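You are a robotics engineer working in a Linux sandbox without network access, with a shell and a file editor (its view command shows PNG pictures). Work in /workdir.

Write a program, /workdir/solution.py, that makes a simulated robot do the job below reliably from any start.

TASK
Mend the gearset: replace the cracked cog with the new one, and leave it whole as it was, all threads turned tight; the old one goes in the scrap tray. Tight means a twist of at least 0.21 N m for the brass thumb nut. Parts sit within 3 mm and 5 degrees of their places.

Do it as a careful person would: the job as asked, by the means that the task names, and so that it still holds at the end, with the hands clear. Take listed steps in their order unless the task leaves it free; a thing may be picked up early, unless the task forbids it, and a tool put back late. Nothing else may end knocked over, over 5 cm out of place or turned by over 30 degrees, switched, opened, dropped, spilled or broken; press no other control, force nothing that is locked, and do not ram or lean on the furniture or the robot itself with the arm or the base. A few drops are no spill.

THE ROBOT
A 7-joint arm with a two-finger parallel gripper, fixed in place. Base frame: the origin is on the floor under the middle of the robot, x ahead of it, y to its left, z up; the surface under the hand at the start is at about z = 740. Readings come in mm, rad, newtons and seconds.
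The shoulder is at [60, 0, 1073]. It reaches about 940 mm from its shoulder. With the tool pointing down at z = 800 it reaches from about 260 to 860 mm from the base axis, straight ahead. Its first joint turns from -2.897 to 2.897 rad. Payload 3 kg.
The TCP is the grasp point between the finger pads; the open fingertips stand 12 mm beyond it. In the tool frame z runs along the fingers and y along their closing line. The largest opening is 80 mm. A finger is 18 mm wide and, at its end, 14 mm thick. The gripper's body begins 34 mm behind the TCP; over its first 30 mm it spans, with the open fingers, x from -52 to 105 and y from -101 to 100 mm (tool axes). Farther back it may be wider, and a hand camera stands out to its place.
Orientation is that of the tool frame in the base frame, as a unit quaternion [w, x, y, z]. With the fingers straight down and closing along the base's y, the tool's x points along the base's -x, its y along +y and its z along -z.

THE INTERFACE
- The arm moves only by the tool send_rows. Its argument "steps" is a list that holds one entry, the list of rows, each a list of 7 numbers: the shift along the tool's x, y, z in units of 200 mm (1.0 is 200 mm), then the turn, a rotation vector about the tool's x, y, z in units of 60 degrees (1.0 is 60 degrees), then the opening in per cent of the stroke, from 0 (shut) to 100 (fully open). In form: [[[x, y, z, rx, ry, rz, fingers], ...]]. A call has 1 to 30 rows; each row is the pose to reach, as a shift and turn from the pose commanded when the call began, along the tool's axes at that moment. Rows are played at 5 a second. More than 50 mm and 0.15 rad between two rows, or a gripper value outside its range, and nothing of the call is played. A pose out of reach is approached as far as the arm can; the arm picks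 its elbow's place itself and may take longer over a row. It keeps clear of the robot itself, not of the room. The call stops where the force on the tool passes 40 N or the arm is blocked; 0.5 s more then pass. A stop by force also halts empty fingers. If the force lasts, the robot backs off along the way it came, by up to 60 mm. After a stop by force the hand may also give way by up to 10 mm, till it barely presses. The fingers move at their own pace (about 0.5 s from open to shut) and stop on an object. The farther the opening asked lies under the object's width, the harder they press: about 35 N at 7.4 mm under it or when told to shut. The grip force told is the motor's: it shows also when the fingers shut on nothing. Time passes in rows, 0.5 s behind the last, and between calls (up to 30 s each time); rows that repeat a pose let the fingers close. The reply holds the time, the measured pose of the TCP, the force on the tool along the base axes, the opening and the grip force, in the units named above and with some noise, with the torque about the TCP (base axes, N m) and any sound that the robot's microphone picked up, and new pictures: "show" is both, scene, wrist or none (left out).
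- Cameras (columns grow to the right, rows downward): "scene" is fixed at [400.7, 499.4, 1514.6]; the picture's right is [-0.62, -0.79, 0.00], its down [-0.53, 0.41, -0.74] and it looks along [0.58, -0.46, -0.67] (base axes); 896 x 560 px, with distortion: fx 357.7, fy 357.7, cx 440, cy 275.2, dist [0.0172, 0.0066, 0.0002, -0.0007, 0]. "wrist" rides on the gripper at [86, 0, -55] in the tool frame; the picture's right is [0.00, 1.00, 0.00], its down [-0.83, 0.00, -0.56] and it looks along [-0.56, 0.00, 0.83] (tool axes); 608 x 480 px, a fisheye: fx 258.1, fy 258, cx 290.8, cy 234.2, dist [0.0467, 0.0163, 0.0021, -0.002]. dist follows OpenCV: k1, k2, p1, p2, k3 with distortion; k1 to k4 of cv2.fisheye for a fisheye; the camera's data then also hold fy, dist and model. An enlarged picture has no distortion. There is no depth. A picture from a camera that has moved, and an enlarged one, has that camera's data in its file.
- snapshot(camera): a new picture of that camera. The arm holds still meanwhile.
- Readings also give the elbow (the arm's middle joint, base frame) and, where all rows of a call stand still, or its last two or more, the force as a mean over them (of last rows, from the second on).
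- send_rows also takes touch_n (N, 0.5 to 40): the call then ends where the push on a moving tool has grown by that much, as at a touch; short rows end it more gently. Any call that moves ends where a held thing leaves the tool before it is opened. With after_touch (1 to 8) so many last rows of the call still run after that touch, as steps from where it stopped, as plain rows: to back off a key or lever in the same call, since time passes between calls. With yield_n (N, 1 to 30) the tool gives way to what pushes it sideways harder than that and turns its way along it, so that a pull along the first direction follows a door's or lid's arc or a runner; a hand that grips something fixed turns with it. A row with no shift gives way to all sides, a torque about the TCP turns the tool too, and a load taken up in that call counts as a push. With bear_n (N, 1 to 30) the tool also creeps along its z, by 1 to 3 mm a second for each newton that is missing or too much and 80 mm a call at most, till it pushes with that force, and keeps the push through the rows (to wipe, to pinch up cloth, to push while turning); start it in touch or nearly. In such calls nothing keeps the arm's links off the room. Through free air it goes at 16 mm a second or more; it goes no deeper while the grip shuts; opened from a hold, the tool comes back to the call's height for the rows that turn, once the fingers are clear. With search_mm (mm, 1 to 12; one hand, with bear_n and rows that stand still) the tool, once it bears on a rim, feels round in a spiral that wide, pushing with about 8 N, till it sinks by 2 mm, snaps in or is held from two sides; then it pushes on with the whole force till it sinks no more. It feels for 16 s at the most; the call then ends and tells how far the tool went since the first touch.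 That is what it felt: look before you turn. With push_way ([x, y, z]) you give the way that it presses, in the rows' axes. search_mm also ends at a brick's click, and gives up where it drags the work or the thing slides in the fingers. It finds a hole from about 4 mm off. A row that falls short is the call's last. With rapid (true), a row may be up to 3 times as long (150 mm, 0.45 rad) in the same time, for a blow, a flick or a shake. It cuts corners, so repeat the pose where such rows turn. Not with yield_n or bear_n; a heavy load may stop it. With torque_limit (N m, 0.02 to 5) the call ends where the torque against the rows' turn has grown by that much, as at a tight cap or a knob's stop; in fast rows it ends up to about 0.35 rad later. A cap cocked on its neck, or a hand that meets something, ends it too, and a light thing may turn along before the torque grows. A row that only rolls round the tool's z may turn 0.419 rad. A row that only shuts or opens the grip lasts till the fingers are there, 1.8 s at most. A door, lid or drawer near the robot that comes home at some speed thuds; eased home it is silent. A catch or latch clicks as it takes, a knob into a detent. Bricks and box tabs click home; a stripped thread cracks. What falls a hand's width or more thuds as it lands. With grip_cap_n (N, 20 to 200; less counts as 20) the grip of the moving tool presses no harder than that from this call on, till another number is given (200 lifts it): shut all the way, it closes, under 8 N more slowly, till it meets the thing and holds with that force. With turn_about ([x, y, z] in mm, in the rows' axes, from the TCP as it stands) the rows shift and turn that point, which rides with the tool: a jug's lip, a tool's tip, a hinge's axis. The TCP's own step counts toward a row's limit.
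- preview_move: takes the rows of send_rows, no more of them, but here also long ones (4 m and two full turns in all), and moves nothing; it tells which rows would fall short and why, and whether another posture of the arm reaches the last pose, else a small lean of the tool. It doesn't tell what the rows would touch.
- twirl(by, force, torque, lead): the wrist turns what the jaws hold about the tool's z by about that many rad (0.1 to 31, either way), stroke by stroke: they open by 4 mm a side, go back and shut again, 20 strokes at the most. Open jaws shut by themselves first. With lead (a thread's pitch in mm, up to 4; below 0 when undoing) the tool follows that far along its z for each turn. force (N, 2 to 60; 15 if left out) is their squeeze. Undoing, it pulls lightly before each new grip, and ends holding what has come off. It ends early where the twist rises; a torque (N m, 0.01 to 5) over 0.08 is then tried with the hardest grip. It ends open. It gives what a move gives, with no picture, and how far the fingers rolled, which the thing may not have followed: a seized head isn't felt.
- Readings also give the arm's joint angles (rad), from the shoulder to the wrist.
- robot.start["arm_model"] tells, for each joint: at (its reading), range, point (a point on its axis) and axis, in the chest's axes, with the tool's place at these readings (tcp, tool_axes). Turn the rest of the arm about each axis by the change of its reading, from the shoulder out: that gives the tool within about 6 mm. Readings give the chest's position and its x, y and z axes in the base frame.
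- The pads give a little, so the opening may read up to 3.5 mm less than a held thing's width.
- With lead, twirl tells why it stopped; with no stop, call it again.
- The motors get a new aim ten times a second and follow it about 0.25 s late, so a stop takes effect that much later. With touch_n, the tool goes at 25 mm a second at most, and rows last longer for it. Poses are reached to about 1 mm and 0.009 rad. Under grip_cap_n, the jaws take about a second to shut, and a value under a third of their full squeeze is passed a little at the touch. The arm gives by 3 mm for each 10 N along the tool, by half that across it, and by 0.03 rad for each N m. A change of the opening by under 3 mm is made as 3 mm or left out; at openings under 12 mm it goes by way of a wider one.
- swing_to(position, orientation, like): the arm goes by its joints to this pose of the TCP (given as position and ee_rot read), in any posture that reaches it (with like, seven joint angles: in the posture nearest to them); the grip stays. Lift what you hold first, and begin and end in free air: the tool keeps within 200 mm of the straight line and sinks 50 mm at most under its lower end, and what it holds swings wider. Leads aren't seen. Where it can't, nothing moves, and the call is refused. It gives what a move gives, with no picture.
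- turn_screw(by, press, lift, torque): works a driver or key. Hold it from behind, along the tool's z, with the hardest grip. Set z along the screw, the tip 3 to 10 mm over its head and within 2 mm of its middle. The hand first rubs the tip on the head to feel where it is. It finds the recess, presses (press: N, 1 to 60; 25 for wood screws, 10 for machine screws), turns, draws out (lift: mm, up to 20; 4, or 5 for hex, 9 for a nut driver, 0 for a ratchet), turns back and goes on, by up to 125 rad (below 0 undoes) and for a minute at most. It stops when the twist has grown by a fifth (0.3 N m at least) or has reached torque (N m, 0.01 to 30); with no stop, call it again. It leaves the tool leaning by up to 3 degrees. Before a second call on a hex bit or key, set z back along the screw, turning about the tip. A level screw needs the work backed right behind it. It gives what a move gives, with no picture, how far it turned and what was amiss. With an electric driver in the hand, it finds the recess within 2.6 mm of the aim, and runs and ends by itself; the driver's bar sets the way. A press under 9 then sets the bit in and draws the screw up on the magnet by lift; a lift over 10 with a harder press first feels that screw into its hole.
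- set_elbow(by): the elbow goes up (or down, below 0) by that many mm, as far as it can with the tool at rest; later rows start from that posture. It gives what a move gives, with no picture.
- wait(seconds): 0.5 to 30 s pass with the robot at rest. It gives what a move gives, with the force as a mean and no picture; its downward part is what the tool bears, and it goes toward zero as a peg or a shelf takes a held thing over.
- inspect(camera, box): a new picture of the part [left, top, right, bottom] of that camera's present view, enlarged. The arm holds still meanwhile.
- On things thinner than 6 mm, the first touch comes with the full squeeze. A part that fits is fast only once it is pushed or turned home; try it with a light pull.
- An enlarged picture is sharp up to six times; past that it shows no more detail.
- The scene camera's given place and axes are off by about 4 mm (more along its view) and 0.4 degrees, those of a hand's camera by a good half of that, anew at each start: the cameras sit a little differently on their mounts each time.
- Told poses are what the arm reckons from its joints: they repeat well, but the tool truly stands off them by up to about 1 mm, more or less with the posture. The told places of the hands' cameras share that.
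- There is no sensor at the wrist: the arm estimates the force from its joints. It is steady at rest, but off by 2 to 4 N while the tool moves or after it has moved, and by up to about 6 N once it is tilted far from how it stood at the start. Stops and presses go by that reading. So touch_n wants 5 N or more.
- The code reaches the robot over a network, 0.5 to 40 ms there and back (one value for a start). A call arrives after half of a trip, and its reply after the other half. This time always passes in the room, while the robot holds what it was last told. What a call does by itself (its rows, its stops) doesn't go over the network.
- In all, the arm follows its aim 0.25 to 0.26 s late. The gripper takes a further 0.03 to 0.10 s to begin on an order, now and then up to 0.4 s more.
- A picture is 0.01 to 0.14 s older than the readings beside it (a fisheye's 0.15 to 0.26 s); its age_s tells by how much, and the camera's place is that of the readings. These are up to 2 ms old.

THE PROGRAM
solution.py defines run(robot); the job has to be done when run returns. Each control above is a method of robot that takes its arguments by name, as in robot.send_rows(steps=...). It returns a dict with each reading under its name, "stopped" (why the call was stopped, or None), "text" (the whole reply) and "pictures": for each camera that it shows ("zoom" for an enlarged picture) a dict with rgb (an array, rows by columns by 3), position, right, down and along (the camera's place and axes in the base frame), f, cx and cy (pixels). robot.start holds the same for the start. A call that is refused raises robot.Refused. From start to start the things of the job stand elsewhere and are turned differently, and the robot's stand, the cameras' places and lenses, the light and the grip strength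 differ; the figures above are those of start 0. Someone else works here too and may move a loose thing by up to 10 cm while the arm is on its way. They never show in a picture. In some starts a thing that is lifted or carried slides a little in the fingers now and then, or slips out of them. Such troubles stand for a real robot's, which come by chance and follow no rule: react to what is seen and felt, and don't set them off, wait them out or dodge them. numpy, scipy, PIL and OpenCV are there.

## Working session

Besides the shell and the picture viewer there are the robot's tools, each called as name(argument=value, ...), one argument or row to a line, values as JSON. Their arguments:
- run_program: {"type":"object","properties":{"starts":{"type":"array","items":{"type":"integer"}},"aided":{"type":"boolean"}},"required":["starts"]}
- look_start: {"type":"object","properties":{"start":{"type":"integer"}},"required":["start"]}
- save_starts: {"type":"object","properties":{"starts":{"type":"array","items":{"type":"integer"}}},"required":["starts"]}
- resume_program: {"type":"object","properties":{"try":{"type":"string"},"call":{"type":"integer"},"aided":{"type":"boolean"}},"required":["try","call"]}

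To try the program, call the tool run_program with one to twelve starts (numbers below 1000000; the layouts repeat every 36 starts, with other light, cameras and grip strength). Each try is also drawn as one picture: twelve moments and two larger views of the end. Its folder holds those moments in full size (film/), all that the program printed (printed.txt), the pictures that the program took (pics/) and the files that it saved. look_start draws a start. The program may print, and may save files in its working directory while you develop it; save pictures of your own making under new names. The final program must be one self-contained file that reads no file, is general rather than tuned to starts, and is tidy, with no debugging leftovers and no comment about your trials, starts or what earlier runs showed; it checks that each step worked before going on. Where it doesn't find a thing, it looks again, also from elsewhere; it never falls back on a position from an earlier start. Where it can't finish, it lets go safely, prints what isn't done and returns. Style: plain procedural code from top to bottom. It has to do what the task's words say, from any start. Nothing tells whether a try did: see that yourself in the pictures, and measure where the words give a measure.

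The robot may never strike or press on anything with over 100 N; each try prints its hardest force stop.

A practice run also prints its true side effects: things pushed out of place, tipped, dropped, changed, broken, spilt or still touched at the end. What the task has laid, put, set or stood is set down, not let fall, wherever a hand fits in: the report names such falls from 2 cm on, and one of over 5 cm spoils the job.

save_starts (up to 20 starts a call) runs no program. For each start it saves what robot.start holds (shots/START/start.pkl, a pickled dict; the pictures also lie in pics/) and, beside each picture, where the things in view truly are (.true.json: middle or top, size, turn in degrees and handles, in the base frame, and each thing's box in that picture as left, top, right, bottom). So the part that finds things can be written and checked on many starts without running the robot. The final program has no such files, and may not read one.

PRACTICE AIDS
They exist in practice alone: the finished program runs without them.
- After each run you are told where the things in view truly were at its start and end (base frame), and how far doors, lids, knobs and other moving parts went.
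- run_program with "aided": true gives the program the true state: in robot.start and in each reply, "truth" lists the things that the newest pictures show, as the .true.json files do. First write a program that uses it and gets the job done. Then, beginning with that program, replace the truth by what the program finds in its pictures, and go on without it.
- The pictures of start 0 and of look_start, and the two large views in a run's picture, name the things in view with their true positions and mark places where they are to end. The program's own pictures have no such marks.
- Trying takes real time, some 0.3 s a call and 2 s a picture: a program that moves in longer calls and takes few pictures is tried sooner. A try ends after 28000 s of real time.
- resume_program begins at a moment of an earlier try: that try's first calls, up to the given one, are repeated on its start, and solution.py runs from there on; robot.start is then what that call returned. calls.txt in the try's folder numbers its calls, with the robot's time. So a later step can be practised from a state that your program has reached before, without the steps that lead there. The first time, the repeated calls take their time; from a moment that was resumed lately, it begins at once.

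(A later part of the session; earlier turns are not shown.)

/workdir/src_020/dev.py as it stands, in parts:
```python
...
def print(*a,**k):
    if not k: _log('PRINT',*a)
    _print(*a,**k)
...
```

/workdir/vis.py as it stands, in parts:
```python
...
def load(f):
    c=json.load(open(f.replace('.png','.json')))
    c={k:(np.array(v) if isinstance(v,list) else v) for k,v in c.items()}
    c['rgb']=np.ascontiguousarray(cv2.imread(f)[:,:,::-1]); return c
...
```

```bash
cd /workdir; python3 - <<'E'
import pickle,numpy as np
s=pickle.load(open('shots/16/start.pkl','rb'))
m=s['arm_model']; print(m if len(str(m))<2500 else str(m)[:2500]); print(s['joint angles'],s['elbow'],s['position'],s['chest position'],s['chest axes'])
E
grep -v "^    \|snapshot" runs/021_start16/log.txt | sed 's/F \[[^]]*\] Mz[-0-9.]*//; s/  */ /g' | cut -c1-100 | sed -n '1,22p'; ls runs/021_start16/pics | head -60 | tr '\n' ' '
```

```text
{'at': [0.50213, -0.36181, 0.01763, 2.41047, 0.00716, 1.09188, 0.5133], 'range': [[-2.86234, 2.86234], [-1.72788, 1.72788], [-2.86234, 2.86234], [0.10472, 3.03687], [-2.86234, 2.86234], [-0.57596, 3.12414], [-3.64774, 2.07694]], 'point': [[60.0, 0.0, 0.0], [60.0, 0.0, 0.0], [-38.0, -53.8, 295.5], [28.9, -15.4, 324.7], [358.3, 171.8, 221.4], [358.3, 171.8, 221.4], [435.0, 215.2, 114.5]], 'axis': [[0.0, 0.0, 1.0], [-0.4812, 0.8766, 0.0], [-0.3103, -0.1703, 0.9353], [-0.4956, 0.8685, -0.0062], [0.7727, 0.4376, -0.4599], [-0.4927, 0.8702, 0.0001], [0.0008, 0.0006, -1.0]], 'slides': [False, False, False, False, False, False, False], 'tcp': [435.0, 215.3, 14.5], 'tool_axes': [[-1.0, -0.0019, -0.0008], [-0.002, 1.0, 0.0005], [0.0008, 0.0006, -1.0]]}
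[0.503, -0.361, 0.017, 2.41, 0.007, 1.093, 0.513] [29.0, -15.1, 1397.9] [435.1, 215.2, 1087.4] [-0.1, 0.0, 1072.7] [[1.0, 0.0, 0.0], [0.0, 1.0, 0.0], [0.0, 0.0, 1.0]]
#1 t1 survey>find_gearset 2 [ 435.1 215.3 1089.9 0. -0.1 0.1] w80.0 
#2 t5 survey>find_gearset 13 [ 294.1 649. 1091.8 0.1 0.3 70.3] w80.0 
#5 t7 survey>overview 2 [ 293.9 649.3 1089.6 -0.1 -0.4 70.3] w80.0 
#6 t9 survey>overview 2 [ 289.7 650.2 1089.3 0.3 -0.1 70.3] w80.0 
#9 t15 survey>overview 22 [ 55.4 674.9 1089.9 -0.3 0. 222.6] w80.0 
#10 t17 survey>overview 9 [ -31.2 684.3 1090.9 0.2 0.1 277.3] w80.0 
#13 t21 survey>overview 10 [ 290.1 650.5 1089. -0.3 0.1 250.7] w80.0 
#16 t25 survey>overview 10 [ 560.1 475.1 1089.1 0.4 -0.2 223.5] w80.0 
#19 t30 survey>travel 15 [294.7 665. 930.5 -0.3 0.2 265.4] w80.0 
#22 t35 survey>travel 16 [399.2 664.6 904.7 0. -0.2 180. ] w80.0 
#25 t40 survey>travel 16 [294.9 664.8 885.8 -0.2 0. 89.9] w80.0 
#28 t44 survey>travel 16 [190.2 665.1 905.2 -0.1 0.2 0. ] w80.0 
#31 t54 reach_for>travel 6 [294.5 666. 878.2 0.1 -0.1 0.6] w66.1 
#32 t55 take>reach_for 2 [294.4 666.3 858.7 0.1 -0.1 0.6] w66.1 
#33 t58 reach_for>lower 13 {'touch_n': 7} [293.5 666. 828.5 -0.2 0.2 0.6] w66.1 
#34 t60 hold>set_fingers 1 [293.5 666. 828.4 -0.2 0.2 0.6] w50.8 g35 
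#35 t61 take>lift 4 [293.8 665.9 852.6 -0.2 0.2 0.6] w50.8 g35 heard: pop
#36 t66 hover_over>travel 22 [-107.2 672.9 789.1 0.3 -0. 43.9] w50.8 g35 
#39 t69 park>set_down 2 [-105.2 673.2 775.4 0.4 0. 43.9] w50.8 g35 
#40 t72 set_down>lower 13 {'touch_n': 6} [-106.7 673.4 753.7 -0.4 0.1 43.9] w50.8 g35 stopped in row
#41 t72 let_go>set_fingers 1 [-106.7 673.4 753.6 -0.4 0.1 43.9] w63.8 
#42 t74 set_down>let_go 3 [-106.8 673.2 803.1 -0.4 0.1 43.9] w63.8 
000_scene.json 000_scene.png 000_wrist.json 000_wrist.png 005_wrist.json 005_wrist.png 009_wrist.json 009_wrist.png 014_wrist.json 014_wrist.png 018_wrist.json 018_wrist.png 021_wrist.json 021_wrist.png 025_wrist.json 025_wrist.png 029_wrist.json 029_wrist.png 032_wrist.json 032_wrist.png 036_wrist.json 036_wrist.png 047_wrist.json 047_wrist.png 054_wrist.json 054_wrist.png 073_wrist.json 073_wrist.png 079_wrist.json 079_wrist.png 096_wrist.json 096_wrist.png 102_wrist.json 102_wrist.png 112_wrist.json 112_wrist.png 118_wrist.json 118_wrist.png 121_wrist.json 121_wrist.png 124_wrist.json 124_wrist.png 133_wrist.json 133_wrist.png 135_wrist.json 135_wrist.png 141_wrist.json 141_wrist.png 
```

```bash
cd /workdir; ls; cat mk.sh; wc -l src/*.py
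```

```text
__pycache__
devlib.py
e1.py
e2.py
e3.py
e4.py
e5.py
e6.py
e7.py
mk.sh
mont.py
pics
reach.py
runs
shots
solution.py
src
src_020
start0
summ.py
tmp
vis.py
#!/bin/bash
# ./mk.sh [extra files]: dev build; ./mk.sh final: clean build
cd /workdir
if [ "$1" = final ]; then cat src/p[1-5].py > solution.py; else cat src/p[1-5].py src/dev.py "$@" > solution.py; fi
python3 -m py_compile solution.py && (python3 -m pyflakes solution.py 2>/dev/null | grep -v redefinition | head)
   58 src/dev.py
  251 src/p1.py
  242 src/p2.py
  219 src/p3.py
  371 src/p4.py
  341 src/p5.py
 1482 total
```

```bash
cd /workdir; cat src/p1.py src/p2.py
```

```text
"""Mend the planetary gearset: swap its cracked cog for the new one and close it again.

Lengths are in mm and angles in degrees. A pose is a 4x4 matrix. The gearset's frame has its
origin on the floor under the sun shaft, x along the two studs and one cog on its -y side.
"""
from itertools import combinations
from types import SimpleNamespace

import cv2
import numpy as np
from scipy.ndimage import binary_fill_holes, distance_transform_edt
from scipy.optimize import least_squares
from scipy.spatial.transform import Rotation

TABLE = 740.0
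PLATE = TABLE + 14
GEAR_TOP = TABLE + 30
GUARD_SEAT = TABLE + 50
NUT_SEAT = TABLE + 55
KNOB_SEAT = TABLE + 75
SHAFT_TOP = TABLE + 91
SCREWS = np.array([[109.8 * i, 79.9 * j, PLATE + 1.6] for i in (-1, 1) for j in (-1, 1)])
STUDS = np.array([[-104.0, 0.0], [104.0, 0.0]])
PINS = 44 * np.array([[np.cos(a), np.sin(a)] for a in np.radians([-90, 30, 150])])
STUD_TOP = TABLE + 65
PIN_TOP = TABLE + 45
PITCH = 1.25
TWIST = 0.33


class Trouble(Exception):
    """A step did not work out, and may be tried again."""


class Stuck(Exception):
    """The job cannot go on."""


# ---------------------------------------------------------------- geometry

def spin(degrees, axis=(0, 0, 1)):
    return Rotation.from_rotvec(np.radians(degrees) * np.asarray(axis, float)).as_matrix()


def pose(position, rotation=np.eye(3)):
    matrix = np.eye(4)
    matrix[:3, :3], matrix[:3, 3] = rotation, position
    return matrix


def offset(change):
    """The pose made of three shifts and a rotation vector."""
    return pose(change[:3], Rotation.from_rotvec(np.radians(change[3:])).as_matrix())


def upright(xy, z, yaw):
    return pose([xy[0], xy[1], z], spin(yaw))


def turned(frame, degrees, axis=(0, 0, 1)):
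    return frame @ pose([0, 0, 0], spin(degrees, axis))


def yaw_of(frame):
    return heading(frame[:2, 0])


def tilt_of(frame):
    return np.degrees(np.arccos(np.clip(frame[2, 2], -1, 1)))


def apart(frame, other):
    return np.linalg.norm(frame[:2, 3] - other[:2, 3])


def placed(frame, points):
    return np.asarray(points, float) @ frame[:3, :3].T + frame[:3, 3]


def heading(vector):
    return np.degrees(np.arctan2(vector[1], vector[0]))


def wrapped(angle, period=360):
    return (angle + period / 2) % period - period / 2


def circle(radius, z, count, middle=(0, 0)):
    a = np.linspace(0, 2 * np.pi, count, endpoint=False)
    return np.c_[middle[0] + radius * np.cos(a), middle[1] + radius * np.sin(a), np.full(count, z)]


# ---------------------------------------------------------------- cameras

def make_view(picture, mount=np.eye(4), tool=None, width=None):
    """A picture with its camera's pose, corrected by the mount, and the hand as it then stood."""
    axes = np.array([picture["right"], picture["down"], picture["along"]], float).T
    told = pose(picture["position"], Rotation.from_matrix(axes).as_matrix())
    return SimpleNamespace(picture=picture, rgb=picture["rgb"], told=told, pose=told @ mount, tool=tool, width=width)


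def lens_curve(picture):
    """Angles off the optical axis and the image radii, in focal lengths, that they fall on."""
    k = picture["dist"]
    if picture.get("model") == "fisheye":
        angle = np.linspace(0, 1.5, 600)
        return angle, angle * np.polyval([k[3], k[2], k[1], k[0], 1], angle ** 2)
    angle = np.linspace(0, 1.1, 600)
    return angle, np.tan(angle) * np.polyval([k[4], k[1], k[0], 1], np.tan(angle) ** 2)


def project(view, points):
    p = view.picture
    x, y, z = np.moveaxis(placed(np.linalg.inv(view.pose), points), -1, 0)
    off = np.maximum(np.hypot(x, y), 1e-9)
    scale = np.interp(np.arctan2(off, z), *lens_curve(p)) / off
    return np.stack([p["cx"] + p["f"] * x * scale, p["cy"] + p["fy"] * y * scale], -1)


def rays(view, pixels):
    p = view.picture
    x, y = (pixels[..., 0] - p["cx"]) / p["f"], (pixels[..., 1] - p["cy"]) / p["fy"]
    off = np.maximum(np.hypot(x, y), 1e-9)
    angle = np.interp(off, *lens_curve(p)[::-1])
    return np.stack([x / off * np.sin(angle), y / off * np.sin(angle), np.cos(angle)], -1) @ view.pose[:3, :3].T


def on_level(view, pixels, z):
    way = rays(view, np.asarray(pixels, float))
    return view.pose[:3, 3] + way * ((z - view.pose[2, 3]) / np.minimum(way[..., 2:], -1e-3))


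def sample(view, image, points):
    """The image's values where the points show; zero outside it."""
    at = project(view, points).astype(np.float32)
    rows = at.reshape(-1, at.shape[-2], 2)
    return cv2.remap(image, rows, None, cv2.INTER_LINEAR).reshape(at.shape[:-1] + image.shape[2:])


def level_grid(half_x, half_y, step, z):
    x, y = np.meshgrid(np.arange(-half_x, half_x + step / 2, step), np.arange(-half_y, half_y + step / 2, step))
    return np.stack([x, y, np.full(x.shape, z)], -1)


def grey(view):
    return view.rgb.astype(np.float32).mean(2)


def colour_mask(view, colour, faint=False):
    """The pixels of a colour, out to where it has faded to half its strength."""
    r, g, b = np.moveaxis(cv2.GaussianBlur(view.rgb.astype(np.float32), (0, 0), 0.6), -1, 0)
    if colour == "red":
        strength = r - g
        mask = (strength > 0.22 * r + 5) & (np.abs(g - b) < 0.5 * strength)
    elif colour == "teal":
        strength = np.minimum(g, 1.15 * b) - r
        mask = (strength > (0.14 if faint else 0.27) * g + 4) & (b < 1.7 * g)
    else:
        strength = np.minimum(r, g) - b
        mask = (strength > 0.27 * r + 4) & (r > 0.9 * g)
    core = mask & (strength > 0.55 * cv2.dilate(strength * mask, np.ones((7, 7), np.uint8)))
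    return mask & (cv2.morphologyEx(core.astype(np.uint8), cv2.MORPH_CLOSE, np.ones((5, 5), np.uint8)) > 0)


def dark_marks(view, size):
    """How much darker than its surroundings each pixel is, as a share of them."""
    image = cv2.GaussianBlur(grey(view), (0, 0), 0.7)
    around = cv2.morphologyEx(image, cv2.MORPH_CLOSE, np.ones((size, size), np.uint8))
    return (around - image) / (around + 20)


def blobs(view, mask, z):
    """The middle and width of each patch of the mask, taken to be at height z."""
    count, _, stats, middles = cv2.connectedComponentsWithStats(mask.astype(np.uint8))
    found = []
    for i in range(1, count):
        if stats[i, cv2.CC_STAT_AREA] < 25:
            continue
        middle = on_level(view, middles[i], z)
        a, b, c = rays(view, middles[i] + np.array([[0, 0], [1, 0], [0, 1]]))
        area = stats[i, cv2.CC_STAT_AREA] * np.linalg.norm(np.cross(b - a, c - a))
        width = 2 * np.sqrt(area / np.pi) * np.linalg.norm(middle - view.pose[:3, 3])
        found.append((middle, width))
    return found


# ---------------------------------------------------------------- finding the gearset

def spot_gearset(view):
    """The gearset's rough pose: a red knob in a dark ring, between two nuts, over three cogs."""
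    light = grey(view)
    teal, brass = (cv2.blur(colour_mask(view, c).astype(np.float32), (3, 3)) for c in ("teal", "brass"))
    dots = cv2.dilate(dark_marks(view, 7), np.ones((5, 5), np.uint8))
    nuts = np.vstack([circle(9, NUT_SEAT + 12, 8, stud) for stud in STUDS])
    cogs = np.vstack([circle(14, GEAR_TOP + 2, 8, pin) for pin in PINS])
    corners = np.vstack([circle(12, PLATE, 8, screw) for screw in SCREWS])
    best, best_score = None, 1.3
    for middle, width in blobs(view, colour_mask(view, "red"), SHAFT_TOP - 7):
        if not 35 < width < 70:
            continue
        frames = [upright(middle, 0, yaw) for yaw in range(360)]

        def seen(image, points):
            return sample(view, image, np.array([placed(frame, points) for frame in frames]))

        ring = np.median(seen(light, circle(76, GEAR_TOP, 24)))
        plate = np.median(seen(light, corners), 1)
        score = (1 - (ring + 1) / (plate + 1) + seen(brass, nuts).mean(1) + seen(teal, cogs).mean(1)
                 + 2 * np.minimum(seen(dots, SCREWS), 0.25).mean(1))
        score = np.convolve(np.tile(score, 3), np.ones(5) / 5, "same")[360:720]
        if score.max() > best_score:
            best, best_score = frames[score.argmax()], score.max()
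    return best


def gearset_marks(view, gearset, reach):
    """The base's screws and the shaft's top, each as its place in the gearset and its pixel."""
    marks = []
    for screw in SCREWS:
        grid = placed(gearset, screw + level_grid(reach + 8, reach + 8, 0.25, 0))
        patch = sample(view, grey(view), grid)
        dot = cv2.GaussianBlur(patch, (0, 0), 4)[32:-32, 32:-32]
        around = cv2.GaussianBlur(patch, (0, 0), 12)[32:-32, 32:-32]
        depth = (around - dot) / (np.median(patch) + 1)
        if patch.min() > 0 and depth.max() > 0.1 and np.median(patch) > 110:
            at = np.unravel_index(depth.argmax(), depth.shape)
            marks.append((screw, project(view, grid[32:-32, 32:-32][at])))
    top = np.array([0, 0, SHAFT_TOP - 1.3])
    for middle, width in blobs(view, colour_mask(view, "brass"), top[2]):
        if 8 < width < 15 and np.linalg.norm(middle - placed(gearset, top)) < reach:
            marks.append((top, project(view, middle)))
    return marks


def calibrate(views, gearset):
    """Fit the gearset's pose and the hand camera's true seat to marks seen from several sides.
    Gives both, and the number of marks that agree with them."""
    x = np.r_[gearset[:2, 3], yaw_of(gearset), np.zeros(6)]

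    def misses(x):
        frame, out = upright(x, 0, x[2]), []
        for view, seen in zip(views, marks):
            view.pose = view.told @ offset(x[3:])
            out += [(on_level(view, pixel, place[2]) - placed(frame, place))[:2] for place, pixel in seen]
        return np.r_[np.ravel(out), x[3:] * [0.1, 0.1, 0.05, 0.8, 0.8, 0.8]]

    for reach, loss in ((11, "soft_l1"), (4, "cauchy")):
        marks = [gearset_marks(view, gearset, reach) for view in views]
        x = least_squares(misses, x, loss=loss, f_scale=0.5).x
        gearset, miss = upright(x, 0, x[2]), misses(x)[:-6]
    return gearset, offset(x[3:]), np.sum(np.linalg.norm(miss.reshape(-1, 2), axis=1) < 1)


# ---------------------------------------------------------------- the leaflet and the free table

LEAFLET_MARKS = (("red", [[152, 142, 0], [-100, 78, 0], [102, 48, 0], [192, 176, 0]]), ("teal", [[-151, 141, 0]]))
LEAFLET_SHEET = pose([0, 0, TABLE], spin(60, (1, 0, 0)))


def spot_leaflet(views, gearset):
    """The pose of the foot of the leaflet that stands by the gearset, from its coloured marks."""
    shifts = level_grid(140, 100, 4, 0).reshape(-1, 1, 3) + [0, 195, 0]
    images = [[cv2.GaussianBlur(colour_mask(view, colour).astype(np.float32), (0, 0), 2.5)
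               for colour, _ in LEAFLET_MARKS] for view in views]
    best, best_score = None, 4.0
    for side in (gearset, turned(gearset, 180)):
        for yaw in range(-12, 13, 2):
            sheet = upright((0, 0), 0, yaw) @ LEAFLET_SHEET
            seen = [np.hstack([sample(view, image, placed(side, placed(sheet, marks) + shifts))
                               for image, (_, marks) in zip(masks, LEAFLET_MARKS)])
                    for view, masks in zip(views, images)]
            score = np.sqrt(np.sum(seen, 0)).sum(1)
            if score.max() > best_score:
                best, best_score = side @ pose(shifts[score.argmax(), 0], spin(yaw)), score.max()
    return best


def behind_leaflet(leaflet, eye, points):
    """Whether the leaflet stands between the eye and each point."""
    if leaflet is None:
        return np.zeros(np.shape(points)[:-1], bool)
    into = np.linalg.inv(leaflet @ LEAFLET_SHEET)
    eye, points = placed(into, eye), placed(into, points)
    share = eye[2] / (eye[2] - points[..., 2:] + 1e-9)
    x, y, _ = np.moveaxis(eye + (points - eye) * share, -1, 0)
    return (share[..., 0] > 0) & (share[..., 0] < 1) & (np.abs(x) < 220) & (np.abs(y - 150) < 165)


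def behind_hand(view, way):
    """Whether the gripper's own body or fingers hide what lies along each ray."""
    eye, way = placed(np.linalg.inv(view.tool), view.pose[:3, 3]), way @ view.tool[:3, :3]
    hidden = way[..., 2] < -0.4 * way[..., 0]
    for face in (11, 0, -11):
        reach = (face - eye[0]) / np.minimum(way[..., 0], -1e-6)
        side, z = np.abs(eye[1] + reach * way[..., 1]) - view.width / 2, eye[2] + reach * way[..., 2]
        hidden |= (side > -1.5) & (side < 19 + np.maximum(0, 10 - z) * 0.7) & (z < 14.5)
    return hidden


def free_table(views, gearset, leaflet):
    """Places on the table round the gearset, and how much bare top lies round each."""
    step = 8
    local = level_grid(600, 520, step, TABLE)
    grid = placed(gearset, local)
    near = (np.abs(local[..., 0]) < 260) & (np.abs(local[..., 1]) < 200)
    on_plate = (np.abs(local[..., 0]) < 135) & (np.abs(local[..., 1]) < 105)
    bare = np.zeros(near.shape, bool)
    for view in views:
        eye = view.pose[:3, 3]
        colour = sample(view, cv2.blur(view.rgb.astype(np.float32), (3, 3)), grid)
        shown = (colour.min(2) > 20) & ~behind_hand(view, grid - eye) & ~behind_leaflet(leaflet, eye, grid)
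        if (shown & near & ~on_plate).sum() < 100:
            continue
        shade = np.log(colour + 5) - np.log(np.median(colour[shown & near & ~on_plate], 0) + 5)
        light = shade.mean(2)
        edge = cv2.morphologyEx(shade, cv2.MORPH_GRADIENT, np.ones((3, 3), np.uint8)).max(2) > 0.1
        plain = shown & ~on_plate & ~edge & (np.ptp(shade, axis=2) < 0.11) & (light > -0.45) & (light < 0.25)
        _, labels = cv2.connectedComponents(plain.astype(np.uint8), connectivity=4)
        bare |= plain & np.isin(labels, labels[plain & near])
    if leaflet is not None:
        x, y, _ = np.moveaxis(placed(np.linalg.inv(leaflet), grid), -1, 0)
        bare &= (np.abs(x) > 215) | (np.abs(y - 95) > 105)
    return grid.reshape(-1, 3), step * distance_transform_edt(np.pad(bare, 1))[1:-1, 1:-1].ravel()


# ---------------------------------------------------------------- the parts' outlines

def disc(radius):
    return lambda x, y: np.hypot(x, y) - radius


def lobed(tip, root, count, crest, foot):
    def outline(x, y):
        phase = np.abs(wrapped(np.arctan2(y, x) * count / (2 * np.pi), 1))
        return np.hypot(x, y) - np.interp(phase, [crest, foot], [tip, root])
    return outline


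def oblong(half_x, half_y):
    return lambda x, y: np.maximum(np.abs(x) - half_x, np.abs(y) - half_y)


def make_kind(colour, tiers, period, grips=(), half=None):
    """A kind of part. Its frame lies in the middle of its underside, and each tier is (from z, to z,
    radius, outline). It looks the same again after a turn by the period. A grip is (width, z); the
    first is for the standing part and the last for the lying one."""
    radius, height = max(tier[2] for tier in tiers), tiers[-1][1]
    return SimpleNamespace(colour=colour, tiers=tiers, period=period, grips=grips, radius=radius, height=height,
                           half=half or (radius, radius), span=np.hypot(radius, height / 2))


TEETH = (0.5, 15.8, 24, lobed(24, 18.6, 18, 0.08, 0.3))
COG = make_kind("teal", [TEETH, (16, 31.5, 12, disc(12))], 20, [(23.3, 30), (47, 14.5)])
SUN = make_kind("brass", [TEETH, (16, 36, 13, disc(13)), (36, 61, 9.5, disc(9.5)), (61, 77, 6, disc(6))], 20)
KNOB = make_kind("red", [(0.2, 15.7, 26, lobed(26, 24.1, 10, 0.1, 0.45))], 36, [(49.5, 13.5)])
NUT = make_kind("brass", [(0, 5, 9.5, disc(9.5)), (5, 15.7, 14.5, lobed(14.5, 13, 12, 0.03, 0.35))], 30, [(28.5, 14.5)])
GUARD = make_kind("teal", [(5, 22.7, 19, disc(19))], 180, [(37.7, 20)], half=(120, 88))
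BASE = make_kind("grey", [(0, 14, 160, oblong(127, 97)), (14, 30, 86, disc(86))], 180, half=(127, 97))
TRAY = make_kind("red", [(0, 30, 78, oblong(58.5, 48.5))], 180, half=(60, 50))


def lowest(kind, where):
    """The height of the part's lowest point."""
    rims = [(z, radius) for low, high, radius, _ in kind.tiers for z in (low, high)]
    rims += [(0, kind.half[1])] if kind is GUARD else []
    return where[2, 3] + min(z * where[2, 2] - radius * np.hypot(*where[2, :2]) for z, radius in rims)


def outline_gap(kind, where, eye, way, smooth=False):
    """How far each ray passes outside the part, or its smooth hull; below zero where it meets it."""
    eye, way = placed(np.linalg.inv(where), eye), way @ where[:3, :3]
    climb = np.copysign(np.maximum(np.abs(way[:, 2]), 1e-6), way[:, 2])
    nearest = way @ ([0, 0, kind.height / 2] - eye)
    gaps = []
    for low, high, radius, outline in kind.tiers:
        outline = disc(0.96 * radius) if smooth else outline
        ends = np.clip((np.array([[low], [high]]) - eye[2]) / climb, nearest - kind.span - 5, nearest + kind.span + 5)
        reach = np.linspace(*ends, 9)
        gaps.append(outline(eye[0] + reach * way[:, 0], eye[1] + reach * way[:, 1]).min(0))
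    return np.min(gaps, 0)


def pixel_rays(view):
    return rays(view, np.moveaxis(np.indices(view.rgb.shape[:2])[::-1], 0, -1))


def own_colour(kind, view, others, faint=False):
    """Where the view shows the kind's colour, and where other known parts account for that."""
    mask = colour_mask(view, kind.colour, faint)
    way = pixel_rays(view)[mask]
    taken = np.zeros_like(mask)
    for other in others:
        if other.kind.colour == kind.colour:
            taken[mask] |= outline_gap(other.kind, other.pose, view.pose[:3, 3], way) < 2.5
    return mask, taken


def under_base(where, eye, way, distance):
    """Whether each ray meets the gearset's plate or ring before it has gone the distance."""
    hidden = np.zeros(way.shape[:-1], bool)
    eye, way = placed(np.linalg.inv(where), eye), way @ where[:3, :3]
    for _, top, _, outline in BASE.tiers:
        reach = (top - eye[2]) / np.minimum(way[..., 2], -1e-6)
        hidden |= (reach < distance) & (outline(eye[0] + reach * way[..., 0], eye[1] + reach * way[..., 1]) < 1)
    return hidden


def part_pixels(kind, view, where, others, held):
    """The rays round a part that tell something about it, and whether each shows its colour."""
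    mask, taken = own_colour(kind, view, others, faint=True)
    way = pixel_rays(view)
    middle = placed(where, [0, 0, kind.height / 2]) - view.pose[:3, 3]
    telling = (np.linalg.norm(np.cross(way, middle), axis=2) < kind.span + 12) & (way @ middle > 0)
    telling &= cv2.erode(view.rgb.max(2), np.ones((3, 3), np.uint8)) > 3
    if not held:
        telling &= ~taken & ~behind_hand(view, way)
    elif kind is COG:
        hub = SimpleNamespace(**{**vars(COG), "tiers": COG.tiers[1:]})
        telling[telling] = (~behind_hand(view, way[telling])
                            | (outline_gap(hub, where, view.pose[:3, 3], way[telling]) < -1))
    if kind is NUT:
        glare = (view.rgb[..., :2] > 0.95 * view.rgb[..., :2].max((0, 1))).all(2)
        telling &= mask | (cv2.dilate(glare.astype(np.uint8), np.ones((3, 3), np.uint8)) == 0)
    for colour in {"red", "teal", "brass"} - {kind.colour}:
        telling &= mask | (cv2.dilate(colour_mask(view, colour).astype(np.uint8), np.ones((7, 7), np.uint8)) == 0)
    for other in others:
        if other.kind is BASE:
            telling &= mask | ~under_base(other.pose, view.pose[:3, 3], way, np.linalg.norm(middle))
    keep = np.random.default_rng(0).permutation(int(telling.sum()))[:9000]
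    return view.pose[:3, 3], way[telling][keep], binary_fill_holes(mask)[telling][keep]


def fit_part(kind, views, guess, freedom, others=(), held=False):
    """Move a part's outline onto its colour in the views. The freedom says how far it may have
    shifted along and tipped about the base's axes, and turned about its own.
    Gives its pose and the share of it that agrees with the views."""
    freedom = np.array(freedom, float)
    steps = np.eye(6)[freedom > 0] * [0.2, 0.2, 0.2, 0.6, 0.6, 0.6]
    middle = pose(placed(guess, [0, 0, kind.height / 2]))
    pixels = [part_pixels(kind, view, guess, others, held) for view in views]
    colour = np.concatenate([shown for _, _, shown in pixels])
    if colour.sum() < 30:
        return guess, 0.0

    def moved(x):
        return turned(middle @ offset(np.r_[x[:5], 0]) @ np.linalg.inv(middle) @ guess, x[5])

    def gaps(x, some, smooth=False):
        return np.concatenate([outline_gap(kind, moved(x), eye, way[use], smooth)
                               for (eye, way, _), use in zip(pixels, some)])

    x, every = np.zeros(6), [np.ones(len(way), bool) for _, way, _ in pixels]
    may_tip = freedom[3] > 0 and kind is not TRAY
    for soft in (4.0, 2.0, 1.5, 0.6) if may_tip else (4.0, 2.0, 1.0, 0.6):
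        smooth = may_tip and soft >= 2
        if freedom[5] >= kind.period / 2 and soft > 1 and not smooth:
            turns = [np.r_[x[:5], turn * kind.period] for turn in np.linspace(-0.5, 0.5, 12, endpoint=False)]
            x = min(turns, key=lambda x: np.sum((gaps(x, every) < 0) != colour))
        edge = [np.abs(outline_gap(kind, moved(x), eye, way, smooth)) < 4 * soft for eye, way, _ in pixels]
        shown = colour[np.concatenate(edge)]

        def misfit(x):
            inside = 0.5 - 0.5 * np.tanh(gaps(x, edge, smooth) / soft)
            return np.r_[(inside - shown) / 2, x / np.maximum(freedom, 1e-3)]

        for _ in range(3):
            miss = misfit(x)
            slopes = np.stack([misfit(x + step / 2) - misfit(x - step / 2) for step in steps], 1)
            x = x - np.linalg.lstsq(slopes, miss, rcond=None)[0] @ steps
    gap = gaps(x, every)
    return moved(x), np.sum((gap < 0) & colour) / max(np.sum((gap < 0) | (colour & (gap < 5))), 1)


def turn_guard_to_ears(view, where):
    """Turn the guard's pose till the faint edges of its two clear ears fit the view."""
    arc = np.radians(np.linspace(-75, 75, 9))
    flank = np.linspace([90, 20.8], [106, 16.7], 10)
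    out = np.vstack([[[0.25, 0.97]] * 10, [[0.25, -0.97]] * 10, np.c_[np.cos(arc), np.sin(arc)]])
    edge = np.vstack([flank, flank * [1, -1], STUDS[1] + 16.7 * out[20:]])
    light = np.log(cv2.GaussianBlur(grey(view), (0, 0), 0.8) + 10)
    light[behind_hand(view, pixel_rays(view)) | (view.rgb.max(2) < 20)] = np.nan
    frames = [where @ pose([0, 0, 2.5], spin(turn)) for turn in np.arange(-90, 90, 0.1)]

    def along(ring):
        ring = np.c_[np.vstack([ring, -ring]), np.zeros(2 * len(ring))]
        return sample(view, light, np.array([placed(frame, ring) for frame in frames]))

    step = np.nan_to_num(along(edge + 1.5 * out) - along(edge - 1.5 * out))
    score = np.where(step < -0.12, 0.04, np.clip(step, -0.05, 0.08)).mean(1)
    top = np.roll(score, 900 - score.argmax())[880:921]
    weight = np.maximum(top - 0.6 * top.max(), 1e-9)
    turn = 0.1 * (score.argmax() + weight @ np.arange(-20, 21) / weight.sum()) - 90
    return turned(where, turn), score.max() > 0.022
```

```bash
cd /workdir; cat src/p3.py
```

```text
# ---------------------------------------------------------------- the arm's reach and room

# A state of the tool is (x, y, z, lean about x, lean about y, yaw); its yaw counts whole turns.
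DOWN = np.diag([-1.0, 1.0, -1.0])
SHOULDER = np.array([60.0, 0.0, 1073.0])
UPPER_ARM, FOREARM = 326.6, 392.8
YAW_RANGE = (-105, 195)
HIGH = TABLE + 350
HOVER = 50

# The gripper's body, the box at its back, the camera, its bracket and the wrist, in tool axes.
HAND = np.array([[[-24, -102, -100], [24, 102, -34]], [[-52, -19, -100], [0, 19, -45]],
                 [[62, -28, -120], [106, 28, -42]], [[0, -28, -120], [106, 28, -52]],
                 [[-60, -60, -270], [60, 60, -100]]], float)


def tool_pose(state):
    return offset(np.r_[state[:5], 0]) @ pose([0, 0, 0], spin(state[5]) @ DOWN)


def lean_of(tool):
    return 180 - tilt_of(tool)


def tip_depth(tool, opening):
    """How far under the TCP the fingertips reach."""
    return np.abs(tool[2, :3]) @ [9, opening / 2 + 14, 12]


def state_of(tool, near_yaw):
    axis = np.cross([0, 0, 1], -tool[:3, 2])
    lean = axis / max(np.linalg.norm(axis), 1e-9) * lean_of(tool)
    yaw = yaw_of(offset(np.r_[0, 0, 0, lean])[:3, :3].T @ tool[:3, :3] @ DOWN)
    return np.r_[tool[:3, 3], lean[:2], near_yaw + wrapped(yaw - near_yaw)]


def bearing(position):
    return heading(position[:2] - SHOULDER[:2])


def raised(state, by):
    return state + [0, 0, by, 0, 0, 0]


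def level_state(xy, z, yaw, farthest=790):
    """The tool straight down over a place, or as near to it and to the yaw as the arm allows."""
    out = np.asarray(xy[:2], float) - SHOULDER[:2]
    xy = SHOULDER[:2] + out * np.clip(np.linalg.norm(out), 330, farthest) / np.linalg.norm(out)
    return np.r_[xy, z, 0, 0, bearing(xy) + np.clip(45 + wrapped(yaw - bearing(xy) - 45), *YAW_RANGE)]


def wrist_at(tool):
    behind = tool[:3, 3] - 207 * tool[:3, 2]
    inward = (SHOULDER - behind) - tool[:3, 2] * ((SHOULDER - behind) @ tool[:3, 2])
    return behind + 88 * inward / np.linalg.norm(inward)


def reachable(state, spare=3):
    tool, out = tool_pose(state), state[:2] - SHOULDER[:2]
    radius = np.linalg.norm(out)
    return (np.linalg.norm(wrist_at(tool) - SHOULDER) < UPPER_ARM + FOREARM - spare and radius > 290
            and np.degrees(np.arcsin(tool[:2, 2] @ out / radius)) < 0.08 * radius - 12
            and YAW_RANGE[0] - 8 <= state[5] - bearing(state) <= YAW_RANGE[1] + 8)


def obstacles(job, but=None):
    """Points on the tops and rims of all that stands on the table, and those of the leaflet."""
    fixed = [level_grid(127, 97, 24, PLATE).reshape(-1, 3), circle(86, GEAR_TOP, 36)]
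    fixed += [circle(radius, z, 8, stud) for stud in STUDS for radius, z in ((4, STUD_TOP), (11, GUARD_SEAT))]
    fixed += [circle(4, PIN_TOP, 4, pin) for pin in PINS]
    points = [placed(job.gearset, np.vstack(fixed))]
    for part in job.parts:
        if part is but or part is job.held or part.kind is BASE:
            continue
        if part.kind is TRAY:
            rim = level_grid(60, 50, 10, 30).reshape(-1, 3)
            points.append(placed(part.pose, rim[(np.abs(rim[:, :2]) >= [60, 50]).any(1)]))
            continue
        points += [placed(part.pose, circle(radius, top, 12)) for _, top, radius, _ in part.kind.tiers]
        if part.kind is GUARD:
            points.append(placed(part.pose, np.vstack([circle(88, 5, 30), circle(116, 5, 2)])))
    tall = np.zeros((0, 3))
    if job.leaflet is not None:
        x, rise = (v.ravel() for v in np.meshgrid(np.linspace(-215, 215, 23), np.linspace(0, 1, 13)))
        tall = placed(job.leaflet, np.vstack([np.c_[x, 152 * rise, TABLE + 268 * rise],
                                              np.c_[x, 195 - 43 * rise, TABLE + 268 * rise][rise > 0]]))
    return np.vstack(points), tall


def box_gap(points, boxes):
    outside = np.maximum(np.maximum(boxes[:, None, 0] - points, points - boxes[:, None, 1]), 0)
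    return np.sqrt((outside ** 2).sum(2).min(initial=1e6))


def clearance(things, state, opening, load=None):
    """The least room between the things and the hand, its forearm and its load (kind, pose in the tool)."""
    tool = tool_pose(state)
    low, tall = (placed(np.linalg.inv(tool), points) for points in things)
    finger = np.array([[[-10, 0, -10], [10, 15, 12]], [[-12, 0, -36], [12, 36, -8]]]) + [0, opening / 2, 0]
    boxes = np.vstack([HAND, finger, np.sort(finger * [1, -1, 1], axis=1)])
    corners = np.array([[box[i, 0], box[j, 1], box[1, 2]] for box in HAND for i in (0, 1) for j in (0, 1)])
    room = [box_gap(low, boxes), box_gap(tall, boxes) - 12, placed(tool, corners)[:, 2].min() - TABLE]
    if load:
        kind, in_hand = load
        box = np.array([[[-kind.half[0], -kind.half[1], 0], [*kind.half, kind.height]]])
        room += [box_gap(placed(np.linalg.inv(in_hand), points), box) - spare for points, spare in ((low, 0), (tall, 12))]
    wrist = wrist_at(tool)
    span = np.linalg.norm(SHOULDER - wrist)
    bend = np.arccos(min(1, (FOREARM ** 2 + span ** 2 - UPPER_ARM ** 2) / (2 * FOREARM * span)))
    rise = np.arcsin((SHOULDER - wrist)[2] / span) + bend
    forearm = spin(bearing(wrist)) @ [-np.cos(rise), 0, np.sin(rise)]
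    points = np.vstack(things) - wrist
    room.append(np.linalg.norm(points - np.outer(np.clip(points @ forearm, 0, FOREARM), forearm), axis=1).min(initial=1e3) - 70)
    return min(room + [wrist[2] - 70 - TABLE])


def between(start, end, step, turn):
    """States from just after the start to the end, at most a step and a turn apart."""
    change = end - start
    count = max(1, np.linalg.norm(change[:3]) / step, np.linalg.norm(change[3:]) / turn)
    return list(np.linspace(start, end, int(np.ceil(count)) + 1)[1:])


def route(job, goal):
    """The lowest free way to the goal: up, across (round one corner if need be) and down."""
    things, start = obstacles(job), job.state
    load = job.held and (job.held.kind, job.in_hand)
    opening = max(job.width, job.held.grip if job.held else job.opening)
    wanted = min(12, clearance(things, goal, opening, load) - 1)

    def way_at(z, via):
        up, over = np.r_[start[:2], z, start[3:]], np.r_[goal[:2], z, goal[3:]]
        corners = [up, over] if via is None else [up, np.r_[via[:2], (up + over)[2:] / 2], over]
        if not reachable(over, 1):
            corners[-1] = np.r_[level_state(over, z, 0, 760)[:2], over[2:]]
        states = [corners[0]] + [s for a, b in zip(corners, corners[1:]) for s in between(a, b, 12, 10)]
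        if all(clearance(things, s, opening, load) >= wanted for s in states[::-1]):
            return corners + [goal]

    lowest = max(start[2], goal[2])
    vias = placed(job.gearset, level_grid(420, 200, 100, 0).reshape(-1, 3))
    vias = [via for via in vias if reachable(level_state(via, lowest, 0, 2000), 10)]
    vias.sort(key=lambda via: np.linalg.norm(via[:2] - start[:2]) + np.linalg.norm(via[:2] - goal[:2]))
    plans = [(z, None) for z in np.arange(lowest, max(lowest, TABLE + 150) + 10, 10)]
    plans += [(z, via) for z in (lowest, max(lowest, TABLE + 140)) for via in vias[:16]]
    plans += [(z, None) for z in np.arange(TABLE + 170, HIGH + 1, 20) if z > lowest]
    for z, via in plans:
        way = way_at(z, via)
        if way:
            return way
    raise Trouble("there is no free way to go")


# ---------------------------------------------------------------- moving

def note(job, reply):
    """Take in a reply's readings, and notice if the held part has gone."""
    w, x, y, z = reply["ee_rot"]
    job.tool = pose(reply["position"], Rotation.from_quat([x, y, z, w]).as_matrix())
    job.state = state_of(job.tool, bearing(job.tool[:3, 3]) - np.degrees(reply["joint angles"][6]))
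    job.width = reply["gripper_width"]
    if job.held:
        job.held.pose = job.tool @ job.in_hand
        if "left the tool" in (reply.get("stopped") or "") or job.width < job.held.grip - 6:
            part, job.held, job.opening = job.held, None, job.width
            part.known = False
            raise Trouble(f"the {part.name} left the fingers")
    return reply


def play(job, states, **how):
    """Send the tool through the states, with the fingers at the job's opening."""
    for first in range(0, len(states), 22):
        rows = []
        for state in states[first:first + 22]:
            step = np.linalg.inv(job.tool) @ tool_pose(state)
            turn = np.degrees(Rotation.from_matrix(step[:3, :3]).as_rotvec())
            rows.append([float(v) for v in (*step[:3, 3] / 200, *turn / 60, min(100, job.opening / 0.8))])
        try:
            reply = note(job, job.robot.send_rows(steps=[rows], **how))
        except job.robot.Refused as refusal:
            raise Trouble(f"a move was refused: {refusal}") from refusal
        if reply["stopped"]:
            break
    return reply


def go(job, *corners):
    """Move through free air in straight lines."""
    step = 25 if job.held else 40
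    states = [s for a, b in zip((job.state, *corners), corners) for s in between(a, b, step, 7)]
    stopped = play(job, states + states[-1:])["stopped"]
    if not stopped and 3 < np.linalg.norm(job.state[:3] - corners[-1][:3]) < 25:
        stopped = play(job, between(job.state, corners[-1], step, 7))["stopped"]
    if np.linalg.norm(job.state[:3] - corners[-1][:3]) > 10:
        raise Trouble(f"the arm fell short of its aim ({stopped or 'out of reach'})")


def travel(job, goal):
    go(job, *route(job, goal))


def lower(job, goal, force=7):
    """Sink gently to the goal or to a touch. Gives how far above the goal the tool stopped."""
    play(job, between(job.state, goal, 2.5, 3), touch_n=force)
    return job.state[2] - goal[2]


def set_fingers(job, opening):
    job.opening = opening
    play(job, [job.state])


def look(job):
    """A picture from the hand's camera, once the arm has come to rest."""
    note(job, job.robot.wait(seconds=0.5))
    return make_view(job.robot.snapshot(camera="wrist")["pictures"]["wrist"], job.mount, job.tool, job.width)
```

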